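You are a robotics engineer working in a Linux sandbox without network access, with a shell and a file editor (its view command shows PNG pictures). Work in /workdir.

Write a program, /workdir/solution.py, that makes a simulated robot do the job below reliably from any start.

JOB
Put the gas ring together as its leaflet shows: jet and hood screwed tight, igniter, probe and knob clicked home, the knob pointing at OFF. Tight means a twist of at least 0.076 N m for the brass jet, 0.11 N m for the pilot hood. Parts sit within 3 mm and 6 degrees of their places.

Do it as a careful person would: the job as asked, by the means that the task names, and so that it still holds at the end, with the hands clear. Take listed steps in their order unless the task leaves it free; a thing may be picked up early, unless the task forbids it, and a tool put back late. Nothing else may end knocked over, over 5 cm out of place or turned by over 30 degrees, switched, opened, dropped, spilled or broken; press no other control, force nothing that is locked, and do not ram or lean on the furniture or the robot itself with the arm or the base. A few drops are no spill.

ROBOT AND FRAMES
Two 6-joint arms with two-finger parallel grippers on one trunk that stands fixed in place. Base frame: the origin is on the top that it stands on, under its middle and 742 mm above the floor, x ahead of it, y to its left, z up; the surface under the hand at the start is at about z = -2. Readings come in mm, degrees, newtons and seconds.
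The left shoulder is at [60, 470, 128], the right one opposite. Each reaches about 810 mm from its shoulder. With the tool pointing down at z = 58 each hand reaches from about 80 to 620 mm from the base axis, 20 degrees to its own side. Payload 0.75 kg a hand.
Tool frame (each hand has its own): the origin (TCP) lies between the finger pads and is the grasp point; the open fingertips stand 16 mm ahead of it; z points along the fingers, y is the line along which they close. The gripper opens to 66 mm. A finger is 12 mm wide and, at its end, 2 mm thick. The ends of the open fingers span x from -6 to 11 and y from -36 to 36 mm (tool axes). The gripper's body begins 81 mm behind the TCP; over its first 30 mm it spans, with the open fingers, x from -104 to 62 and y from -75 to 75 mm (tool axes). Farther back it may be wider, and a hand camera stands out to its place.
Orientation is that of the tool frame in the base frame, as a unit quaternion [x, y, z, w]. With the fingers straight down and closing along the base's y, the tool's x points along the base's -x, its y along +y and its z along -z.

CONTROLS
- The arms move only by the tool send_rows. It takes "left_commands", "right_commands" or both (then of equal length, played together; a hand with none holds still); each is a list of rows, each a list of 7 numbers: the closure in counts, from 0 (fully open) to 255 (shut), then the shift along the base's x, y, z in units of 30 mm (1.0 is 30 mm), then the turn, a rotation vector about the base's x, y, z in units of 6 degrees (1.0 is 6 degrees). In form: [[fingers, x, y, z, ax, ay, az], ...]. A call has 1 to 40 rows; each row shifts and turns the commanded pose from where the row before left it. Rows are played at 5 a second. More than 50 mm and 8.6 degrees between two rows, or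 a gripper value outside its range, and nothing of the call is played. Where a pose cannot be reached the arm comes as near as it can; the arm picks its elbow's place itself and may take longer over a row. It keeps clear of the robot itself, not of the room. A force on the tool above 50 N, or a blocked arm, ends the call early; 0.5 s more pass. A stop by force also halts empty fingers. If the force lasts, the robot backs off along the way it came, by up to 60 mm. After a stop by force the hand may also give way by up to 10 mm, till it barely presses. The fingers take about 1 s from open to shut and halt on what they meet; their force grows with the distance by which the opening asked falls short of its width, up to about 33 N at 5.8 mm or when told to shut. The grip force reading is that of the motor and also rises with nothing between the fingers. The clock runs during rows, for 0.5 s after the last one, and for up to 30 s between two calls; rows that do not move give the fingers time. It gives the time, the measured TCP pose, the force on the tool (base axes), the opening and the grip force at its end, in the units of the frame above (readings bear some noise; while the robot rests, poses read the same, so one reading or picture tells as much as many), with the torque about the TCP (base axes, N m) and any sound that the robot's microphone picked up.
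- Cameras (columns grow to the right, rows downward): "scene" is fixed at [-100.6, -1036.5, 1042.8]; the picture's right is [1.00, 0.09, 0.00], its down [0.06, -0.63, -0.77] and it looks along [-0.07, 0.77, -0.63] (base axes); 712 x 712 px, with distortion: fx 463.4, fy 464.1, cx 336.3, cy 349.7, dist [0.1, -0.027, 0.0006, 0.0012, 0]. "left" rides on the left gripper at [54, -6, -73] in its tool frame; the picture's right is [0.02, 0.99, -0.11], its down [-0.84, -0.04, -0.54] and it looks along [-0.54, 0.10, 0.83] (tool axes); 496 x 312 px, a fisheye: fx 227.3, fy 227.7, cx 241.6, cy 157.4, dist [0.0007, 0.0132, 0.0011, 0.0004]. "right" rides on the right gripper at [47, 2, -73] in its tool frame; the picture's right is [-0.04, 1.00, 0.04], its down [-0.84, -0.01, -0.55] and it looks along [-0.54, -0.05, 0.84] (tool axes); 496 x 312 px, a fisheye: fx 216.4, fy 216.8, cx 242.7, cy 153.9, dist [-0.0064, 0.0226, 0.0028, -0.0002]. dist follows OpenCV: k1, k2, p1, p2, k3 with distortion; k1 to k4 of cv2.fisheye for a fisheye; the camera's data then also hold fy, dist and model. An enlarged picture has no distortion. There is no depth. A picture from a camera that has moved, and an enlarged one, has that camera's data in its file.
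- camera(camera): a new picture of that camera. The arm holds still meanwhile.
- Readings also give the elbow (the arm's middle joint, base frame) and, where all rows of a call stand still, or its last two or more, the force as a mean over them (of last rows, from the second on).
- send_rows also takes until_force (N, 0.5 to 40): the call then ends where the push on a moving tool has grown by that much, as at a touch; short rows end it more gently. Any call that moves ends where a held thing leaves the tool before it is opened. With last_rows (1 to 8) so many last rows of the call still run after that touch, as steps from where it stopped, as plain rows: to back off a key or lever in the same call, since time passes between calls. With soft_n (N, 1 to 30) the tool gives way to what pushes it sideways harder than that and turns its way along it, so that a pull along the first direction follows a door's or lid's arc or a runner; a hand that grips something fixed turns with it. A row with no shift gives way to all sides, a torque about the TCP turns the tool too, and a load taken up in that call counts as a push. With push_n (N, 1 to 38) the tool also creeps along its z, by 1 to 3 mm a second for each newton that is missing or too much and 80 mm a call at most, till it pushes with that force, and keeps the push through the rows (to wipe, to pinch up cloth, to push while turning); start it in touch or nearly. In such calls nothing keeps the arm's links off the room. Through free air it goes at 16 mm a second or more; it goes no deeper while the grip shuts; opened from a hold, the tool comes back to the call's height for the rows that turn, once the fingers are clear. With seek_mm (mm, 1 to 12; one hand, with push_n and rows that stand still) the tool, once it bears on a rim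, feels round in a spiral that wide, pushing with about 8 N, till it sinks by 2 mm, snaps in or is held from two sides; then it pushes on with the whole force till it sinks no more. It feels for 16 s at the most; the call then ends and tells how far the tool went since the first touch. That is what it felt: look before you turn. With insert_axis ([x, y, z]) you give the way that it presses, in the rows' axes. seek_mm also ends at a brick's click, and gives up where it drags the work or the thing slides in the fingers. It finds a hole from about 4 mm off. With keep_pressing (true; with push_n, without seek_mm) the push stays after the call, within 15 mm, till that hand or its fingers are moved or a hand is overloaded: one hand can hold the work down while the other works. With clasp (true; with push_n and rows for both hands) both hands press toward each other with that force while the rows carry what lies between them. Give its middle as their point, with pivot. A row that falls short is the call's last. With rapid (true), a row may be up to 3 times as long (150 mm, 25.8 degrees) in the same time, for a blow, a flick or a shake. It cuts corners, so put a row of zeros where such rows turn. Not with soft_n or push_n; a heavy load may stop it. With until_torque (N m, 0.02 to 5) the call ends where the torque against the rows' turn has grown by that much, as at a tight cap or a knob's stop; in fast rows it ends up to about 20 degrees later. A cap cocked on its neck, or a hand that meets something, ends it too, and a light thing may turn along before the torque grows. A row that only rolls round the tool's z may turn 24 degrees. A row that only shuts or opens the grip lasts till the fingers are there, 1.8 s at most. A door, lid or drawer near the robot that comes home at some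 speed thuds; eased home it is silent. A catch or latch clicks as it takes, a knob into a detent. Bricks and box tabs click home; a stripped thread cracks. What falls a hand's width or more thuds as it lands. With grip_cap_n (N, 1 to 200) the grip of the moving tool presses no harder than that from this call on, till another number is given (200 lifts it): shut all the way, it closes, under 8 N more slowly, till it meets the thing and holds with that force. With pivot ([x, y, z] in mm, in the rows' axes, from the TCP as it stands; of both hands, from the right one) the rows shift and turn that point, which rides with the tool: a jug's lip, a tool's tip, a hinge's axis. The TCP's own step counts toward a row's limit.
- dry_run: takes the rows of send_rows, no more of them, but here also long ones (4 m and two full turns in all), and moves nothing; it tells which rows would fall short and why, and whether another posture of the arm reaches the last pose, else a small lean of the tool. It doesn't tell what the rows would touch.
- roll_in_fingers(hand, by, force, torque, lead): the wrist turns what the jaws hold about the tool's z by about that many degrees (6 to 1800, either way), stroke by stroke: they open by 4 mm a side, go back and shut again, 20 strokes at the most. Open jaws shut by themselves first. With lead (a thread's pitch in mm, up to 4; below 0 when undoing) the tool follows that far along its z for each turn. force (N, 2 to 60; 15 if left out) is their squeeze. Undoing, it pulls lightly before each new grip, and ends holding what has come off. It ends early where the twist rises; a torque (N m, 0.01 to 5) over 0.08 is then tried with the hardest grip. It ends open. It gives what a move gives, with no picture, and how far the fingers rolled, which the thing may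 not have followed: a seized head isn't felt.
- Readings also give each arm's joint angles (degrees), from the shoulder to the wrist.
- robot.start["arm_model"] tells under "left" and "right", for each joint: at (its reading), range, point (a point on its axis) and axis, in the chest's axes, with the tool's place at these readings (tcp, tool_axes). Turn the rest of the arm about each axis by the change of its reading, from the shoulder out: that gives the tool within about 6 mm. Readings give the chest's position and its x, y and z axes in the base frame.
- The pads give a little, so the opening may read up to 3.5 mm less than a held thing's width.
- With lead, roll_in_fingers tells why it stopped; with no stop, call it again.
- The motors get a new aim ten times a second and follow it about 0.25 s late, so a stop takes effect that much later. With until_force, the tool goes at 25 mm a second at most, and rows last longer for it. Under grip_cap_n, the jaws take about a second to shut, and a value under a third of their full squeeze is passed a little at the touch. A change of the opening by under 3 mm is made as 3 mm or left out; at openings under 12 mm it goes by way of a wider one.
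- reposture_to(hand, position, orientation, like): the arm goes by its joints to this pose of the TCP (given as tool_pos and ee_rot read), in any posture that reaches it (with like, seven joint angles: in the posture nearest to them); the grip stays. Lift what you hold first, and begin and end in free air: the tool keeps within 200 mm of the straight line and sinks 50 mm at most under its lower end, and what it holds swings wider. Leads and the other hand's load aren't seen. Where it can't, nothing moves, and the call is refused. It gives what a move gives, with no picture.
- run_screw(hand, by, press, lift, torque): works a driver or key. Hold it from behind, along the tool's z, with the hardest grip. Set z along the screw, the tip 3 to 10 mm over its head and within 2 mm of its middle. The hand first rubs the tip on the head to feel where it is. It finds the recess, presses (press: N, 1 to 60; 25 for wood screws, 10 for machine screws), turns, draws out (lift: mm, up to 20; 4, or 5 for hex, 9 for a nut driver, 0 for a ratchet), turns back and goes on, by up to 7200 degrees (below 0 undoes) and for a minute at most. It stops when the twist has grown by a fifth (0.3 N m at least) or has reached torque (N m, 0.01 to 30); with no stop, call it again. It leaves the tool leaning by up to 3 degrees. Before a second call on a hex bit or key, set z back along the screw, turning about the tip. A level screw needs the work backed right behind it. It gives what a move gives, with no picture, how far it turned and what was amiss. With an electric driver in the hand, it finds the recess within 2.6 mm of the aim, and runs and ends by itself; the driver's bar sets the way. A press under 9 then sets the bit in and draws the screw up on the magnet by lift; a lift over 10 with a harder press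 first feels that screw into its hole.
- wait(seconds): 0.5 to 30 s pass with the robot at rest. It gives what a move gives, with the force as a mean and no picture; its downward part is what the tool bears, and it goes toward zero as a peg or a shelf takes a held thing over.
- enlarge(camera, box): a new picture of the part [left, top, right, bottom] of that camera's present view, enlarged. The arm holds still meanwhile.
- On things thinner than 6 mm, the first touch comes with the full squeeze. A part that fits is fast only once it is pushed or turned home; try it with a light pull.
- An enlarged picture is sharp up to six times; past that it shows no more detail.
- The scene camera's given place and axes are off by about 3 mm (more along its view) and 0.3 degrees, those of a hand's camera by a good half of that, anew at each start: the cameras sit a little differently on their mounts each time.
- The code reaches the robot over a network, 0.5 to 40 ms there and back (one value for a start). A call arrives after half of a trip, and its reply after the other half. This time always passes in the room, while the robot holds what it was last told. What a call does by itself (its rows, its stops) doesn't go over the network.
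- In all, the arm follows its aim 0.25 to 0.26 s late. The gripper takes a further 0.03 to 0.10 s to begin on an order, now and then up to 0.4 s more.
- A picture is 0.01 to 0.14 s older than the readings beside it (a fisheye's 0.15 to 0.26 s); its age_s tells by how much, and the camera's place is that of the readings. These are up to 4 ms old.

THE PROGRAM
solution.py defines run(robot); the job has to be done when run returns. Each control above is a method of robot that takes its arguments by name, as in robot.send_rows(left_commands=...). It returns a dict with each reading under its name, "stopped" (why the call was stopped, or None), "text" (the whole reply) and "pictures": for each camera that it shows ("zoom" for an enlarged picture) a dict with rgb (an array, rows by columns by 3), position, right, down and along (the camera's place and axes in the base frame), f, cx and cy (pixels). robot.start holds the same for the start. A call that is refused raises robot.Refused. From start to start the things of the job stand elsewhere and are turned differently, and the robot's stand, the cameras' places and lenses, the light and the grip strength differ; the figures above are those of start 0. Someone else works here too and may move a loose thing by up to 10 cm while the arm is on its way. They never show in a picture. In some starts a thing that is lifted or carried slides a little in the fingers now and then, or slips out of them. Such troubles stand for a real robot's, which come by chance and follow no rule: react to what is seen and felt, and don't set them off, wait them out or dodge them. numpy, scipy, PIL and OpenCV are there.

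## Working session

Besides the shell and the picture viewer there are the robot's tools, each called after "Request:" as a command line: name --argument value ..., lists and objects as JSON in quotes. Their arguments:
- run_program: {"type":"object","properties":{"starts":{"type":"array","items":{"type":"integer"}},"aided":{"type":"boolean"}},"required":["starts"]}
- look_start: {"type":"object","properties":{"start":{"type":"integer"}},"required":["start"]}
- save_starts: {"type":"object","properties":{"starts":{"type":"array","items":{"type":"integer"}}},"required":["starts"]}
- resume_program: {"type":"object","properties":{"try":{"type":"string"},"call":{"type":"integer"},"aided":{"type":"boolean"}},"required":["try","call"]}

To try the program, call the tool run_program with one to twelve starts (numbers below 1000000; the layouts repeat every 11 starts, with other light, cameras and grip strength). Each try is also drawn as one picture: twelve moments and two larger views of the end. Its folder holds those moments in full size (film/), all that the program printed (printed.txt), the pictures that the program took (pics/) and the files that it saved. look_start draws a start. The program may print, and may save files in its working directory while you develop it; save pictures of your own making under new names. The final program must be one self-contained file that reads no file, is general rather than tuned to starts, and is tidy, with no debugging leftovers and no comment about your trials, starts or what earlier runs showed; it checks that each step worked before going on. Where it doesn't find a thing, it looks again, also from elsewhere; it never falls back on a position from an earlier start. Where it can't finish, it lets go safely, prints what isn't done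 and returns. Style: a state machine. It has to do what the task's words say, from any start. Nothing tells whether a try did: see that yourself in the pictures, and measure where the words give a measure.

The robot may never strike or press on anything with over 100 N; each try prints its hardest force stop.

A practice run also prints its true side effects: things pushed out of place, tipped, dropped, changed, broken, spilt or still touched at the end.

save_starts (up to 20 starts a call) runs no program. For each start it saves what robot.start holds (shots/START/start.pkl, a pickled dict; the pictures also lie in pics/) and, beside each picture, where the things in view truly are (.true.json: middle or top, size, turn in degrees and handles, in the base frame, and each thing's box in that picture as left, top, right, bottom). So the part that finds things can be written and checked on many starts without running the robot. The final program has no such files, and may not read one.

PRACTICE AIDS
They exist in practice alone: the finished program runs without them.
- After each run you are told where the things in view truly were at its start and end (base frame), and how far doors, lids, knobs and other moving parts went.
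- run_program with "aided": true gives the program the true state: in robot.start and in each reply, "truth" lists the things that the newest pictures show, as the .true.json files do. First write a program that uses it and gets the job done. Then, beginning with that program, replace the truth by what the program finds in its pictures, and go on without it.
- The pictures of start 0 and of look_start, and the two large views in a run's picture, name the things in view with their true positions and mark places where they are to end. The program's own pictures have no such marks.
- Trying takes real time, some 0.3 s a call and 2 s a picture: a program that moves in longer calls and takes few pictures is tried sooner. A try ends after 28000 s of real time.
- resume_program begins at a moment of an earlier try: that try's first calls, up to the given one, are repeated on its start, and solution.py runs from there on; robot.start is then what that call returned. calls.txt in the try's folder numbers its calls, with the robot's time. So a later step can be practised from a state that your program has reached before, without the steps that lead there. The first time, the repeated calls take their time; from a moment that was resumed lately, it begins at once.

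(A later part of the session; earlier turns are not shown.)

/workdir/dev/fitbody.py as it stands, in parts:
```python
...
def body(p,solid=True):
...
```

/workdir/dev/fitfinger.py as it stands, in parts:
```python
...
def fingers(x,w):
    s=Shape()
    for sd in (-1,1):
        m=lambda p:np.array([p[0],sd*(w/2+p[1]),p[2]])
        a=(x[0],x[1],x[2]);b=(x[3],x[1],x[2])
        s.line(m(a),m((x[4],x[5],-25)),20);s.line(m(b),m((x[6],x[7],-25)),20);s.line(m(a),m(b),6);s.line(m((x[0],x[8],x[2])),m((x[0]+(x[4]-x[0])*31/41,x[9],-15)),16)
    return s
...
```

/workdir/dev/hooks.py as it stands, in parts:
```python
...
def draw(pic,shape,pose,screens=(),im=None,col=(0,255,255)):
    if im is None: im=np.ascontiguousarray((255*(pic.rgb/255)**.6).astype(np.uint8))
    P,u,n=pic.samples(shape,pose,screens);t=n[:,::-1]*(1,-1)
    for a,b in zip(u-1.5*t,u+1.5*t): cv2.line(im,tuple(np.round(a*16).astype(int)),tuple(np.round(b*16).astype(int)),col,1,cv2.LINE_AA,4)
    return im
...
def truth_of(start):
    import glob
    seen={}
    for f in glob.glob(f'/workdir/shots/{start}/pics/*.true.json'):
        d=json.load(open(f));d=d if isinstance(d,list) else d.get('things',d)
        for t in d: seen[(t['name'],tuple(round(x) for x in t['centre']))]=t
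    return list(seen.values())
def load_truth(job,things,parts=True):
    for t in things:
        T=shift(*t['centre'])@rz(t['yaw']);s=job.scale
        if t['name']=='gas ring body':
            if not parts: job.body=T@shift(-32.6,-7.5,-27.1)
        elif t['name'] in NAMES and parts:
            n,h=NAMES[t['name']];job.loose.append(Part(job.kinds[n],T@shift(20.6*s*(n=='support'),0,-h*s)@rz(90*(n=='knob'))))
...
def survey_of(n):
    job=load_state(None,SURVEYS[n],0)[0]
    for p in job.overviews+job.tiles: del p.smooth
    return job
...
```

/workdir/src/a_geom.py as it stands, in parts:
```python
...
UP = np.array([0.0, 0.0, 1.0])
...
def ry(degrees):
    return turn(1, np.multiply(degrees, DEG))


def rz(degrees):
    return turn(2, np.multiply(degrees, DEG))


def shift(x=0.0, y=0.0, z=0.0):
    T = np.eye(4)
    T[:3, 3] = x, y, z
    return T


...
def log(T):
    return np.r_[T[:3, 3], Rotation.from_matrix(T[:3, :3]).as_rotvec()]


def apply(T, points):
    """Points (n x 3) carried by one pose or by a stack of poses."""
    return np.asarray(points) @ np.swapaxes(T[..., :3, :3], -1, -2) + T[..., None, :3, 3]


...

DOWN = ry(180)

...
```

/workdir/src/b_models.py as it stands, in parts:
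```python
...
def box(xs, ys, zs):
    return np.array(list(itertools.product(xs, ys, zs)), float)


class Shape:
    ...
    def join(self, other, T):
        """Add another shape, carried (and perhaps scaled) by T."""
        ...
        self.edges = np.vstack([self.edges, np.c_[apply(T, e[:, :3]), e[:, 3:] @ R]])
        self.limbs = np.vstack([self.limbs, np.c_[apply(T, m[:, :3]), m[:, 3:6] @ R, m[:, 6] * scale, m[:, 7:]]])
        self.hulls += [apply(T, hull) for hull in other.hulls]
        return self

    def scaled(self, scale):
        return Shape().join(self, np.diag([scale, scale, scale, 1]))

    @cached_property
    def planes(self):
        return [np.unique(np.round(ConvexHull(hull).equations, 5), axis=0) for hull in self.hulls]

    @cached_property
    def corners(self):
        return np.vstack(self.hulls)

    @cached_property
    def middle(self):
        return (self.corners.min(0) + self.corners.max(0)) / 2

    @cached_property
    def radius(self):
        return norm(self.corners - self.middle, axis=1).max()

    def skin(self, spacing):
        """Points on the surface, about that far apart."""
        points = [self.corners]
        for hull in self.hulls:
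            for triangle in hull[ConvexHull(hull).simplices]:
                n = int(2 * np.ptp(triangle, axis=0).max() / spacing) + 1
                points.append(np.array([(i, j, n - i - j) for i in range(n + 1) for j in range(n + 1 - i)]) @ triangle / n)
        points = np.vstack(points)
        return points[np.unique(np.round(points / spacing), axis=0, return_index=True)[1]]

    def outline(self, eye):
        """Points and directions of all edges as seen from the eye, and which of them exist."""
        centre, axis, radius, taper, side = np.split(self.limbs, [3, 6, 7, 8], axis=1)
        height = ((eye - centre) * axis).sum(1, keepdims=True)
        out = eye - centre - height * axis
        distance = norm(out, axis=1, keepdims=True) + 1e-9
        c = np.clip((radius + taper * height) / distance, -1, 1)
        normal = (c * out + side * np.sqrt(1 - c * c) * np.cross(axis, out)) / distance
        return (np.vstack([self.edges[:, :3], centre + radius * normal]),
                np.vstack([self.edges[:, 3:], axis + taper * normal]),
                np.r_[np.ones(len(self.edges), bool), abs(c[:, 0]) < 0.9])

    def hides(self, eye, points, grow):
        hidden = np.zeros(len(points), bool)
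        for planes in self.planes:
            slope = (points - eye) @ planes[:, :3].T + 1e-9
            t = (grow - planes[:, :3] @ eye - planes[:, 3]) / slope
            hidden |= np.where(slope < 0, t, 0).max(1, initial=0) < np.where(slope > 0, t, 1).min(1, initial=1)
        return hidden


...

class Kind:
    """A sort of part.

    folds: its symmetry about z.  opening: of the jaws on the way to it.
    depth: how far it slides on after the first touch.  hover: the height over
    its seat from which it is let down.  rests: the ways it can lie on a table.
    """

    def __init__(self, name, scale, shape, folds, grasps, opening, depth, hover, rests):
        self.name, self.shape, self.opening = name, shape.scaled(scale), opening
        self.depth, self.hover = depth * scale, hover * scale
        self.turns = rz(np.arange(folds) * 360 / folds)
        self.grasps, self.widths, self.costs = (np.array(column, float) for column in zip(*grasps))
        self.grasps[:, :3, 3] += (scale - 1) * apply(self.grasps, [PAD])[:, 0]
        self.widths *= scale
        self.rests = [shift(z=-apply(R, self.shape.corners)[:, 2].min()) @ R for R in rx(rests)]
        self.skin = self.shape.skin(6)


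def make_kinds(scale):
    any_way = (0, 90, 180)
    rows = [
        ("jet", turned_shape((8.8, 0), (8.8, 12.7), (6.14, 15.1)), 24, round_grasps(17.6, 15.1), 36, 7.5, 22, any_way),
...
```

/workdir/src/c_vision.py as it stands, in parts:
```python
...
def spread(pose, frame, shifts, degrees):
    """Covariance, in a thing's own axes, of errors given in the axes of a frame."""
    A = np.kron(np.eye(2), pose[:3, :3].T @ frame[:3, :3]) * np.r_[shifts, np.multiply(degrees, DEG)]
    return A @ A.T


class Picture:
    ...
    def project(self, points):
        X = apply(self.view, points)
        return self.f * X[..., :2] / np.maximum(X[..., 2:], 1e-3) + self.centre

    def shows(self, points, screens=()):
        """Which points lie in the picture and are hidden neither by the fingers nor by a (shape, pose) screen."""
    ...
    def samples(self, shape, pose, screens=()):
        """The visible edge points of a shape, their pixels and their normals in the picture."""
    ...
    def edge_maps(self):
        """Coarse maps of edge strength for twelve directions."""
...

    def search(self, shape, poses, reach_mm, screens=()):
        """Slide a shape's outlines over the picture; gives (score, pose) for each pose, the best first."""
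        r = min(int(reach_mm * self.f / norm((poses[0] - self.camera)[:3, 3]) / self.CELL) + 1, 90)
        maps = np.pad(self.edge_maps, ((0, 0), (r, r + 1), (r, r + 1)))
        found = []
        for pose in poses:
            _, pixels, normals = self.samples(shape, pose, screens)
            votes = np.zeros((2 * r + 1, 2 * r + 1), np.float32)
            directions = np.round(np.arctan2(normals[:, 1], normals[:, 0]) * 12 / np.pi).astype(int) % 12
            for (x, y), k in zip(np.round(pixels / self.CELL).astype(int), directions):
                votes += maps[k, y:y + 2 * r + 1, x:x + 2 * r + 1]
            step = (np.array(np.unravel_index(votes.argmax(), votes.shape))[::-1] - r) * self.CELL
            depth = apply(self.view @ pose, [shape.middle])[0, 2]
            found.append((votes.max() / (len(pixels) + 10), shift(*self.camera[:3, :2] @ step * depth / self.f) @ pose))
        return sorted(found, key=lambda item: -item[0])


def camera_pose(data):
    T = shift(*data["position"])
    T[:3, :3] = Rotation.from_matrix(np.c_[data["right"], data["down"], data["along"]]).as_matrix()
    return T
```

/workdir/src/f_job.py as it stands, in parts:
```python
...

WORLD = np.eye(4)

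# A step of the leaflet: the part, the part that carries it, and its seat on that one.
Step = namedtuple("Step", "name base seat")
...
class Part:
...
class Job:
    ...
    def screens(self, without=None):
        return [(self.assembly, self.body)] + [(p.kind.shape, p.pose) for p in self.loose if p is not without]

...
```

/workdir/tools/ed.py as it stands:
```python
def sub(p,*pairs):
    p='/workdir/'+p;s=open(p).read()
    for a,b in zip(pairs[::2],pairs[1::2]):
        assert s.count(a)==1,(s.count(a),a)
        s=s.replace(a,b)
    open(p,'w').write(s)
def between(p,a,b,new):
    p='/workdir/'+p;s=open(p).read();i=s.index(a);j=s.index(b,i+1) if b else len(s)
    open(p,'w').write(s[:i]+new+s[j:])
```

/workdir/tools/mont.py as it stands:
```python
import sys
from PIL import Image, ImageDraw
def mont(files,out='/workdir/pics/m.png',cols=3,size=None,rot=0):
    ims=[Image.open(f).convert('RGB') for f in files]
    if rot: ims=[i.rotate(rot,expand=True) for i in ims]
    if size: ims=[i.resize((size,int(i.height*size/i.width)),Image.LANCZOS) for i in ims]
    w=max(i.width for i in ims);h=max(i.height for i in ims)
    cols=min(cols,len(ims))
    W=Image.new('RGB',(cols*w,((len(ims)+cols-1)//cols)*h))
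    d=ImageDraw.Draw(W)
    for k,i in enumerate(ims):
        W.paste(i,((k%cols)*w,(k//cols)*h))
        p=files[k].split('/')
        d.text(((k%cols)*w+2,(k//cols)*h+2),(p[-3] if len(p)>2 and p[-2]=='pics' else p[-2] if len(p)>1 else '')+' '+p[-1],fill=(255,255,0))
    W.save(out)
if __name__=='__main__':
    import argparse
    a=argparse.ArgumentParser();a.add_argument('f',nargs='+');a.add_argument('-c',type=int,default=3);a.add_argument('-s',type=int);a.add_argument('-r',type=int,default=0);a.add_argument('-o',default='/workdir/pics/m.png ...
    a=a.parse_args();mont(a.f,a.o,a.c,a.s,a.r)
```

```bash
cd /workdir && cat > /tmp/e.py <<'E'
import sys; sys.path.insert(0,'/workdir/tools')
from ed import *
sub('src/b_models.py','''        self.skin = self.shape.skin(6)
''','''        self.skin = self.shape.skin(6)
        self.colour = np.array(COLOURS.get(name, GREY))
        core = np.vstack([0.4 * hull.mean(0) + 0.6 * hull for hull in self.shape.hulls if np.ptp(hull[:, 0]) > 8 * scale])
        self.core = core[np.linspace(0, len(core) - 1, 14).astype(int)]
        self.headings = rz(np.arange(0, 360 / folds, 360 if folds > 4 else 10))
''','''class Kind:''','''# Ranges of log(red / green) and log(blue / green), less those of the table.
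GREY = (0.09, 0.0), (0.38, 0.3)
COLOURS = {"jet": ((0.1, -2), (0.75, -0.2)), "probe": ((0.5, -2), (2, -0.12)), "knob": ((0.65, -0.6), (3, 0.6)),
           "collar": ((0.02, -0.05), (0.38, 0.3)), "cross": ((0.09, -2), (0.6, 0.3))}


class Kind:''')
between('src/c_vision.py','    def search(','def camera_pose','''    @cached_property
    def tints(self):
        """Coarse maps of log(red / green) and log(blue / green)."""
        levels = np.log(cv2.GaussianBlur(self.rgb.astype(np.float32) + 10, (0, 0), 1.3))[::self.CELL, ::self.CELL]
        return levels[..., ::2] - levels[..., 1:2]

    def cells(self, points):
        """Rows and columns of points in the coarse maps."""
        pixels = np.clip(np.round(self.project(points) / self.CELL), 0, np.array(self.tints.shape[1::-1]) - 1).astype(int)
        return pixels[..., 1], pixels[..., 0]

    @cached_property
    def clear(self):
        """A coarse map of where neither a finger nor the picture's border is."""
        mask = np.zeros(self.tints.shape[:2], np.uint8)
        mask[1:-1, 1:-1] = 1
        for hull in self.fingers.hulls:
            corners = np.clip(self.project(apply(self.tool, hull[:12])) / self.CELL, -9000, 9000)
            cv2.fillConvexPoly(mask, cv2.convexHull(corners.astype(np.int32)), 0)
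        return mask > 0

    def share(self, colour, points):
        """How many of the points (..., n, 3) have that colour."""
        at = self.cells(points)
        tints = self.tints[at] - self.arm.table_tint
        return (((tints > colour[0]) & (tints < colour[1])).all(-1) & self.clear[at]).mean(-1)

    def vote(self, shape, pose, shifts, screens=()):
        """The best of these shifts of a shape by its outline: (score, pose)."""
        points, _, normals = self.samples(shape, shift(*shifts.mean(0)) @ pose, screens)
        some = slice(None, None, len(points) // 150 + 1)
        directions = np.round(np.arctan2(normals[some, 1], normals[some, 0]) * 12 / np.pi).astype(int) % 12
        at = self.cells(apply(pose, points[some]) + shifts[:, None])
        votes = (self.edge_maps[directions, *at] * self.clear[at]).sum(1) / (len(directions) + 10)
        return votes.max(), shift(*shifts[votes.argmax()]) @ pose

    def search(self, shape, poses, reach_mm, screens=()):
        """Slide a shape's outlines over the picture; gives (score, pose) for each pose, the best first."""
        r = min(int(reach_mm * self.f / norm((poses[0] - self.camera)[:3, 3]) / self.CELL) + 1, 90)
        maps = np.pad(self.edge_maps, ((0, 0), (r, r + 1), (r, r + 1)))
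        found = []
        for pose in poses:
            _, pixels, normals = self.samples(shape, pose, screens)
            votes = np.zeros((2 * r + 1, 2 * r + 1), np.float32)
            directions = np.round(np.arctan2(normals[:, 1], normals[:, 0]) * 12 / np.pi).astype(int) % 12
            for (x, y), k in zip(np.round(pixels / self.CELL).astype(int), directions):
                votes += maps[k, y:y + 2 * r + 1, x:x + 2 * r + 1]
            step = (np.array(np.unravel_index(votes.argmax(), votes.shape))[::-1] - r) * self.CELL
            depth = apply(self.view @ pose, [shape.middle])[0, 2]
            found.append((votes.max() / (len(pixels) + 10), shift(*self.camera[:3, :2] @ step * depth / self.f) @ pose))
        return sorted(found, key=lambda item: -item[0])

    def detail(self, point):
        """Pixels per mm at a point; 0 where the picture does not show it."""
        X = apply(self.view, [point])[0]
        return self.clear[self.cells(point + box((-12, 12), (-12, 12), (0,)))].all() * self.f / np.sqrt(norm(X) * abs(X[2]))


def best_pictures(pictures, point, count):
    merits = [p.detail(point) * np.sqrt(abs(p.camera[2, 3] - point[2]) / norm(p.camera[:3, 3] - point)) for p in pictures]
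    return [pictures[i] for i in np.argsort(merits)[::-1][:count] if merits[i] > 0.55]


def detect(kind, pictures, patches, attitudes, screens, count=8):
    """Look for a kind of part on square patches (their middles) of 48 mm; gives (score, pose), the best first."""
    shape = kind.shape
    grid = box(np.arange(-24, 24, 2), np.arange(-24, 24, 2), (0,))
    hits = []
    for patch in patches:
        for picture, attitude in itertools.product(best_pictures(pictures, patch + shape.middle * UP, 2), attitudes):
            pose = shift(*patch) @ attitude
            shifts = grid[picture.share(kind.colour, apply(pose, kind.core) + grid[:, None]) > 0.55]
            if len(shifts):
                hits.append((*picture.vote(shape, pose, shifts), picture))
    found, tried = [], []
    for _, pose, picture in sorted(hits, key=lambda hit: -hit[0]):
        middle = apply(pose, [shape.middle])[0]
        if sum(norm(middle - other) < 15 for other in tried) > 1 or picture.shows(apply(pose, kind.core), screens).mean() < 0.5:
            continue
        tried.append(middle)
        scores = []
        for view in [picture, *best_pictures(pictures, middle, 3)[::-1]]:
            start = view.search(shape, [pose], 5, screens)[0][1]
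            fit = view.fit(shape, pose, spread(pose, WORLD, (5, 5, 0.5), (0.5, 0.5, 5)), start, screens, 6)
            pose = fit.pose if fit.score > 0.4 else pose
            scores.append(fit.score * min(1, 0.3 + view.share(kind.colour, apply(fit.pose, kind.core))))
        found.append((np.mean(scores[1:] or [0]), pose))
        if len(found) == 2 * count:
            break
    return sorted(found, key=lambda item: -item[0])


''')
sub('src/a_geom.py','DOWN = ry(180)','WORLD = np.eye(4)\nDOWN = ry(180)')
sub('src/f_job.py','WORLD = np.eye(4)\n\n','')
E
python3 /tmp/e.py; python3 tools/build.py
cd dev; cat > det.py <<'E'
from hooks import *
KN={0:(494,41,9),1:(418,244,3),8:(434,59,3),3:(472,164,6),18:(445,-20,7)}
for n in map(int,sys.argv[1:]):
    job=survey_of(n);load_truth(job,truth_of(n)+([dict(name='gas knob',centre=KN[n],yaw=0)] if n in KN else []));true=job.loose;job.loose=[]
    for arm in job.arms:
        C=np.vstack([p.tints[p.clear] for p in job.overviews if p.arm is arm]);arm.table_tint=np.median(C[C[:,0]<-.1],0)
    out=[];t0=time.time()
    for name in ('dish','cross','collar','support','knob','head','hood','jet','probe','igniter'):
        k=job.kinds[name];t=time.time();z=job.body[2,3]+7.5*(name in('support','probe','igniter'))
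        P=box(range(60,640,48),range(-330,680,48),[z])
        F=detect(k,job.tiles,P,k.headings,job.screens());need=4 if name in('head','support') else 1;got=[]
        for s,T in F:
            m=apply(T,[k.shape.middle])[0]
            if all(norm(m-g)>16 for g in got):
                got.append(m);e=min([norm((p.pose-T)[:3,3]) for p in true if p.kind is k],default=-1)
                out.append(('%s '%name[:4] if len(got)==1 else '')+('%d/%.0f' if len(got)<=need else '(%d/%.0f)')%(s*100,e))
                if len(got)>need: break
                job.loose.append(Part(k,T))
        out.append('%.0fs'%(time.time()-t))
    print(n,*out,flush=True)
E
python3 det.py 0 3 & python3 det.py 4 18; wait
```

```text
1242 lines
4 dish 68/6 (22/378) 3s cros 59/6 (34/315) 15s coll 67/7 (35/257) 9s supp 68/3 66/2 66/2 41/22 (32/553) 24s knob 79/-1 (30/-1) 15s head 65/3 63/5 62/5 56/5 (50/132) 2s hood 69/5 (56/226) 2s jet 61/3 (37/146) 2s prob 72/2 (28/852) 2s igni 67/3 (48/429) 2s
0 dish 78/3 (27/455) 3s cros 62/5 (42/283) 14s coll 71/4 (48/388) 9s supp 74/6 74/7 73/5 46/20 (44/196) 25s knob 80/5 (36/660) 15s head 71/4 71/5 68/5 66/6 (53/159) 2s hood 71/4 (59/146) 2s jet 75/5 (33/670) 2s prob 71/6 (39/885) 2s igni 71/6 (55/575) 2s
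18 dish 72/4 (13/114) 2s cros 63/4 (36/432) 16s coll 72/5 (58/456) 8s supp 65/46 55/2 42/649 27/524 (26/629) 20s knob 79/4 12s head 66/3 62/4 61/4 60/3 (49/128) 2s hood 55/263 (49/172) 2s jet 66/3 (53/870) 2s prob 71/4 (44/888) 1s igni 62/4 (39/288) 2s
3 dish 75/8 (30/412) 3s cros 64/8 (32/420) 14s coll 70/7 (49/238) 10s supp 59/741 56/5 55/447 36/563 (30/169) 23s knob 81/7 (31/566) 13s head 70/7 70/6 67/5 63/4 (56/144) 2s hood 69/7 (63/236) 2s jet 74/4 (30/710) 1s prob 72/5 (45/576) 2s igni 61/4 (59/462) 2s
```

```bash
cd /workdir/dev; python3 - <<'E'
import sys; sys.path.insert(0,'/workdir/tools')
from ed import *
sub('dev/det.py',"                if len(got)>need: break","""                if (e>12 or e<0 and len(got)>need) and s>.4:
                    p=best_pictures(job.tiles,m,1)[0];im=draw(p,k.shape,T);u=p.project([m])[0];z=120/max(40,(k.shape.radius+15)*p.f/norm(m-p.camera[:3,3]))
                    im=cv2.warpAffine(im,np.array([[z,0,120-z*u[0]],[0,z,120-z*u[1]]]),(240,240));cv2.putText(im,'%d %s %d (%d,%d)'%(n,name[:4],s*100,*m[:2]),(2,14),0,.5,(255,255,0),1);ims.append(im)
                if len(got)>need: break""","for n in map","ims=[]\nfor n in map")
open('/workdir/dev/det.py','a').write("if ims: grid(ims,8,'../pics/d%s.png'%sys.argv[1])\n")
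E
python3 det.py 0 3 >/dev/null & python3 det.py 4 18 >/dev/null; wait; python3 ../tools/mont.py ../pics/d0.png ../pics/d4.png -c 1
```

```text
Traceback (most recent call last):
  File "/workdir/dev/det.py", line 19, in <module>
    p=best_pictures(job.tiles,m,1)[0];im=draw(p,k.shape,T);u=p.project([m])[0];z=120/max(40,(k.shape.radius+15)*p.f/norm(m-p.camera[:3,3]))
      ~~~~~~~~~~~~~~~~~~~~~~~~~~~~^^^
IndexError: list index out of range
Traceback (most recent call last):
  File "/workdir/dev/../tools/mont.py", line 19, in <module>
    a=a.parse_args();mont(a.f,a.o,a.c,a.s,a.r)
                     ~~~~^^^^^^^^^^^^^^^^^^^^^
  File "/workdir/dev/../tools/mont.py", line 4, in mont
    ims=[Image.open(f).convert('RGB') for f in files]
         ~~~~~~~~~~^^^
FileNotFoundError: [Errno 2] No such file or directory: '../pics/d4.png'
```

View /workdir/pics/m.png

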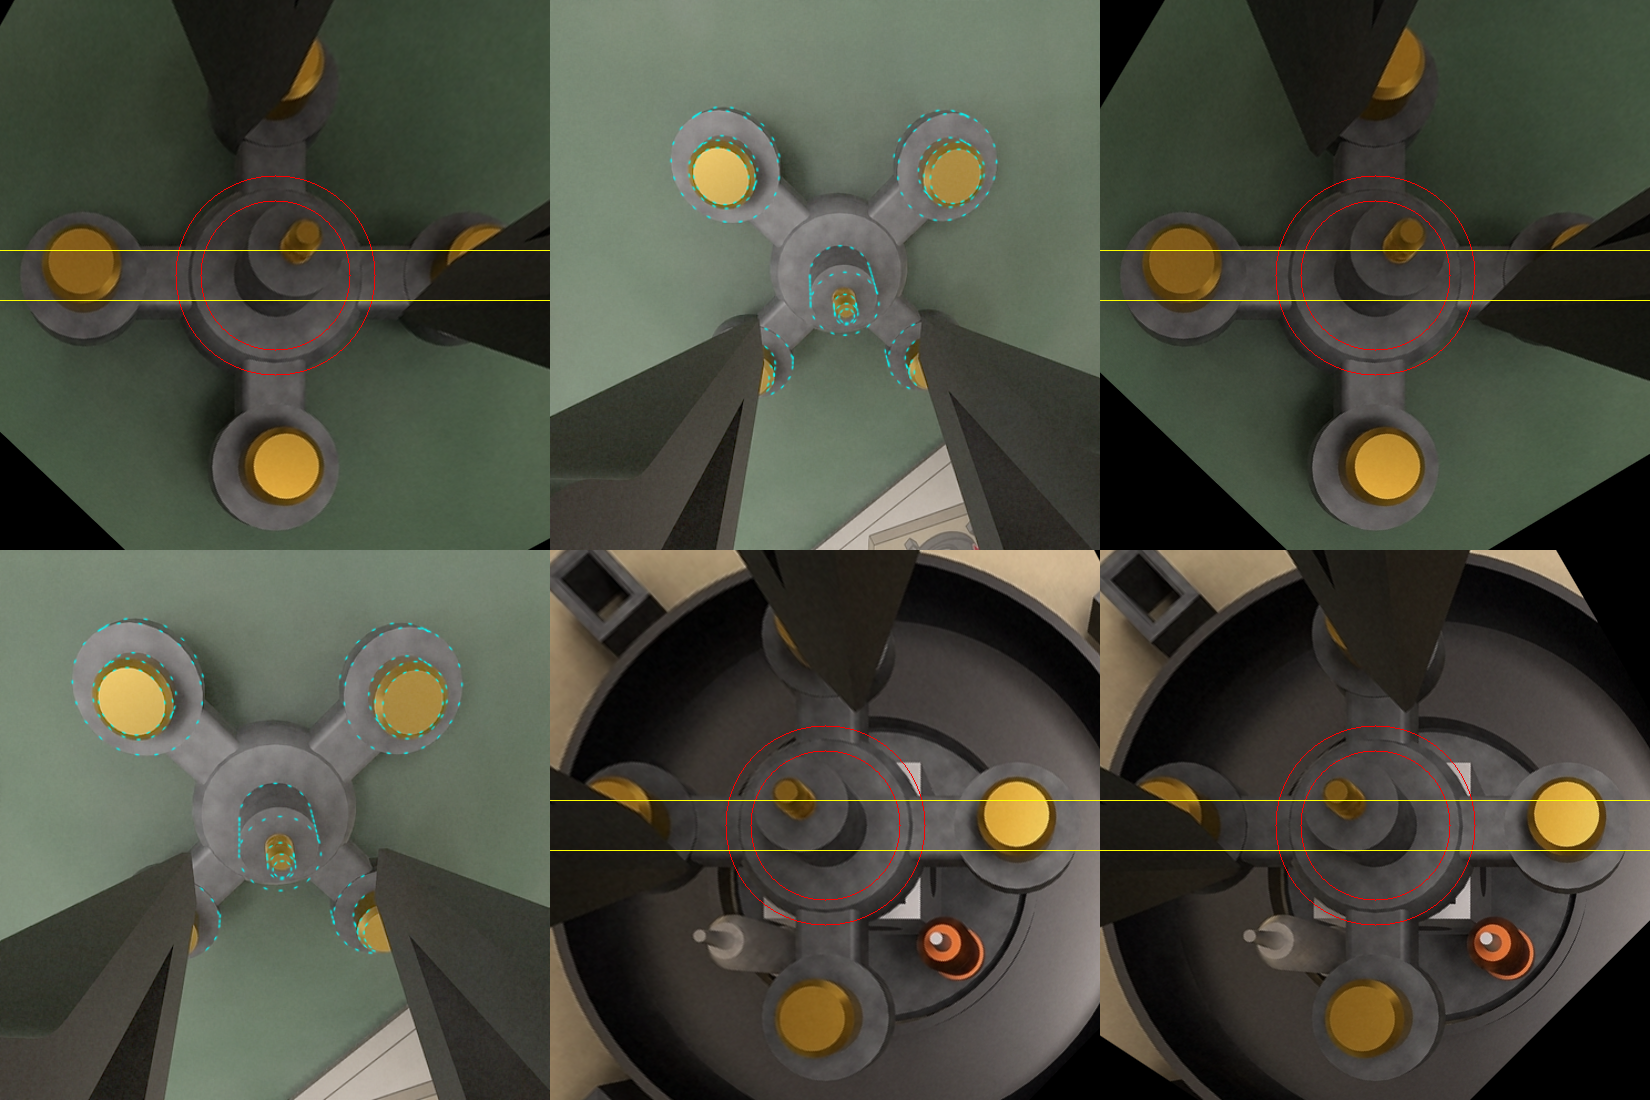

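```bash
cd /workdir/dev; cat > t.py <<'E'
from hooks import *
job=survey_of(18)
for z in (8,55):
    for x in range(620,40,-40): print('%3d'%x,''.join(str(len(best_pictures(job.tiles,np.array([x,y,z]),9))) for y in range(680,-360,-25)))
    print()
for p in job.tiles[:3]+job.overviews[:1]: print(p.f,p.centre,-p.centre/p.f,(496-p.centre)/p.f)
ims=[]
for p in job.tiles[3:6]+job.overviews[1:2]:
    im=p.rgb.copy();m=cv2.resize(p.clear.astype(np.uint8),(498,498))[:496,:496];im[m==0,2]=150;ims.append(im)
grid(ims,4,'../pics/a.png',480)
E
python3 t.py;  python3 ../tools/mont.py ../pics/a.png ../pics/d0.png -c 1
```

```text
620 111111232221112211222221000011211111111110
580 113344444443445311222211111221121111111112
540 333345555543445445532111113332112211332222
500 344446666676676567655311333333234443444333
460 244556766577899997666675433223345666556555
420 134555777668889998887666522333557788889866
380 233445698899998977898765466346788899988865
340 344556896699989889878876657467677899777887
300 354444576787879999888899878986979998879997
260 334444456787678899999999999999999999999888
220 122333234333566777999878899999999999999766
180 111122223333437777888778899899999999986767
140 111111122334332456788977788899998899886676
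100 111111110022223465455665679778866699977662
 60 110000000002322244444545556556656676655453

620 112333331111122211121110000000111111111100
580 122233344432224333432200000110001111332220
540 023335455656555444543111101122000123443333
500 234445466556665565554111122222200134544333
460 234566866566798798864422333222347654455454
420 233355766676689998888855543244666777756766
380 224557789876799987889863455577778779887667
340 335555666688889999987745543656778889779997
300 334444556687678899977799876876568897989996
260 233444455567668788668988898999889887798766
220 111233323334466677796666999799899899997666
180 111112223333435777558987999999999999866766
140 111111112233222344688997889968998999766663
100 111111000002222455445666576668867877777642
 60 000000000002112234444244565557756576554423

214.2 [459.2 459.2] [-2.14 -2.14] [0.17 0.17]
478.7 [247.8 428.7] [-0.52 -0.9 ] [0.52 0.14]
214.2 [ 36.4 459.2] [-0.17 -2.14] [2.15 0.17]
219.1 [247.8 233.7] [-1.13 -1.07] [1.13 1.2 ]
```

View /workdir/pics/m.png

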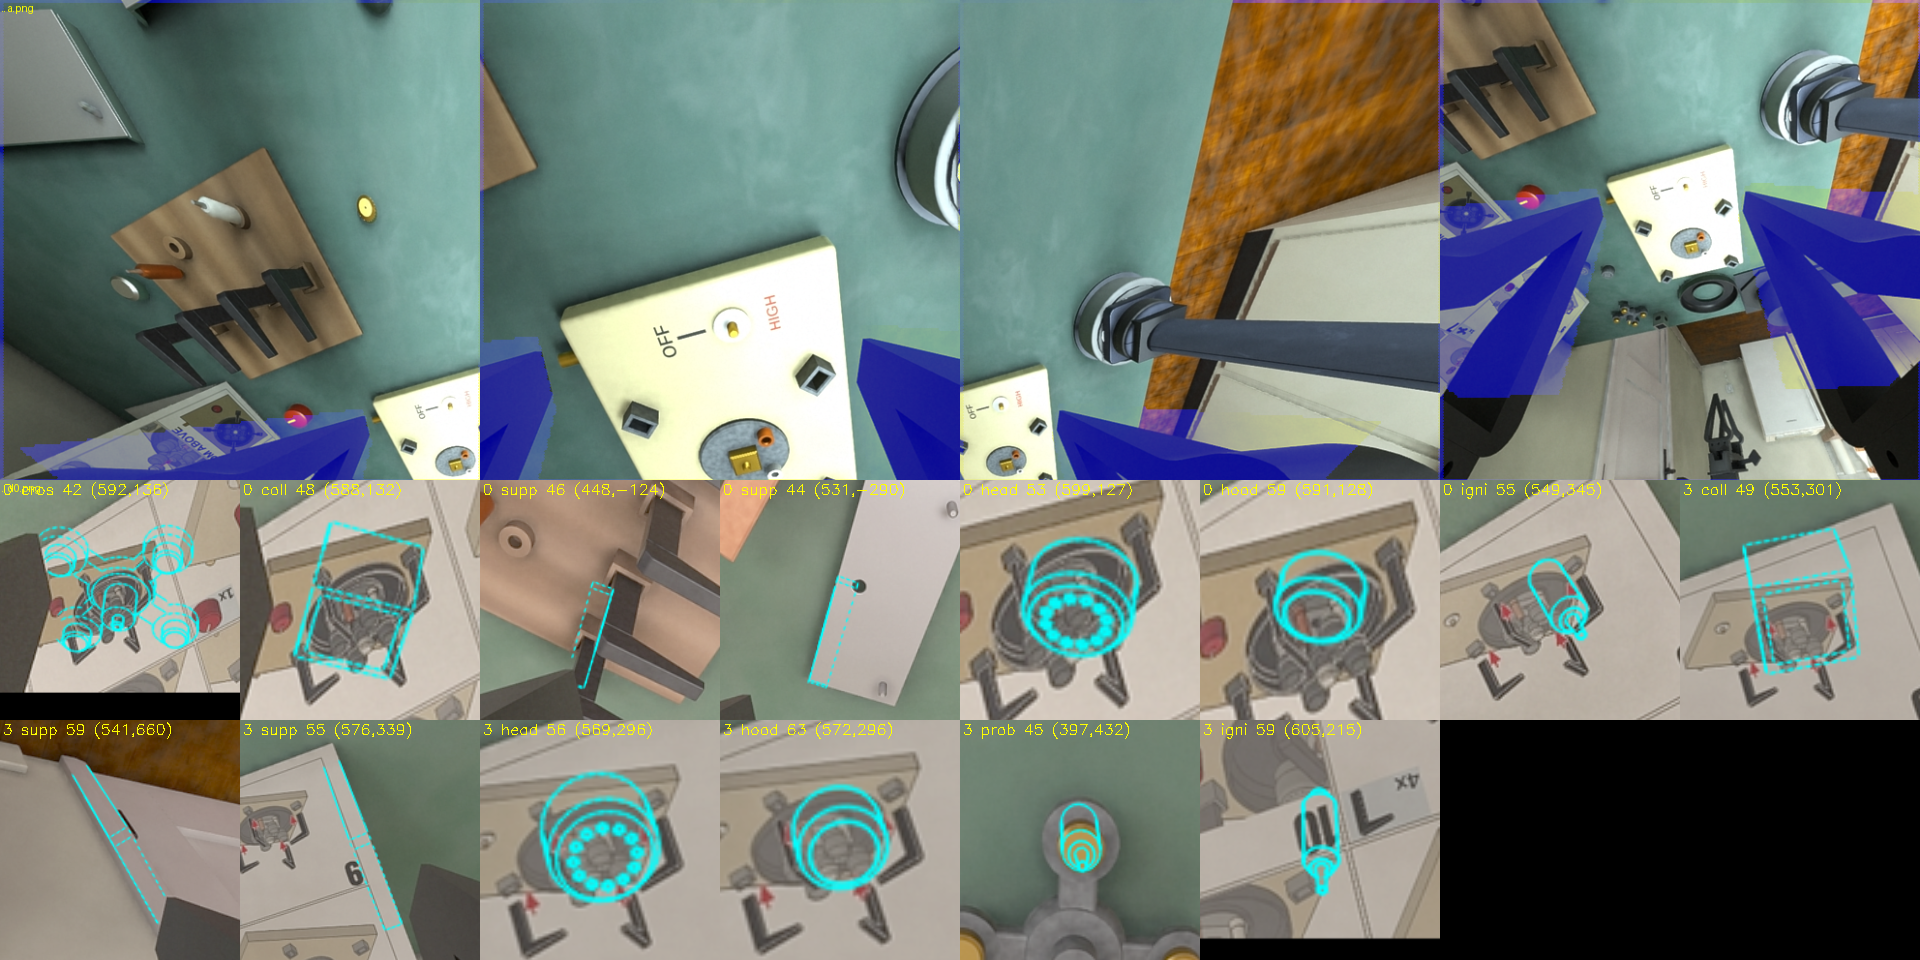

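```bash
cd /workdir/dev; cat > t.py <<'E'
from hooks import *
from scipy.optimize import minimize
ims=[]
for n,x0,yaw in ((0,540,5),(1,532,3),(13,560,0),(3,530,-2),(4,530,4),(16,548,0),(6,560,-5),(18,530,-7),(8,545,0),(9,515,0),(10,525,2)):
    job=survey_of(n);z=job.body[2,3]
    U,V=np.meshgrid(np.arange(260,-260,-1.),np.arange(300,-10,-1.));G=np.stack([V,U,0*U],-1)
    def rect(p,x,st):
        T=shift(x[0],200,z)@rz(x[1])@ry(-x[2]);g=G[::st,::st];P=apply(T,g.reshape(-1,3));u=p.project(P).reshape(*g.shape[:2],2).astype(np.float32)
        return cv2.remap(p.rgb,u,None,cv2.INTER_LINEAR),p.clear[p.cells(P)].reshape(g.shape[:2])
    ps=sorted(job.overviews,key=lambda p:-rect(p,(x0,yaw,48),8)[1][8:,8:-8].sum())[:5]
    def cost(x):
        R=[rect(p,x,4) for p in ps];c=[]
        for (a,m),(b,k) in itertools.combinations(R,2):
            w=m&k;w[:15]=0;w[:,:20]=0;w[:,-20:]=0
            if w.sum()>300: c.append(np.corrcoef(a[w][:,1],b[w][:,1])[0,1])
        return -np.mean(c)
    x=min(((x0+d,yaw,s) for s in range(36,66,4) for d in(-10,0,10)),key=cost);r=minimize(cost,x,method='Nelder-Mead',options=dict(maxfev=120,initial_simplex=np.array(x)+np.vstack([np.zeros(3),np.diag([5,2,2])])));print(n,r.x,round(r.fun,2))
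    im=np.zeros((310,520,3),np.uint8)
    for p in sorted(job.overviews,key=lambda p:rect(p,r.x,8)[1].sum()):
        a,m=rect(p,r.x,1);im[m]=a[m]
    ims.append(im)
grid(ims,3)
E
python3 t.py
```

```text
0 [541.19   6.72  60.01] -0.96
1 [526.98   4.9   59.59] -0.84
13 [559.78  -0.44  59.71] -0.88
3 [526.8   -3.22  60.19] -0.96
4 [523.41   4.1   59.99] -0.8
16 [543.97   0.42  60.13] -0.94
6 [569.37  -5.97  59.99] -0.96
18 [535.32  -7.44  60.01] -0.89
8 [540.03   1.28  59.91] -0.97
9 [512.42   1.26  59.88] -0.83
10 [519.87   4.33  59.12] -0.76
```

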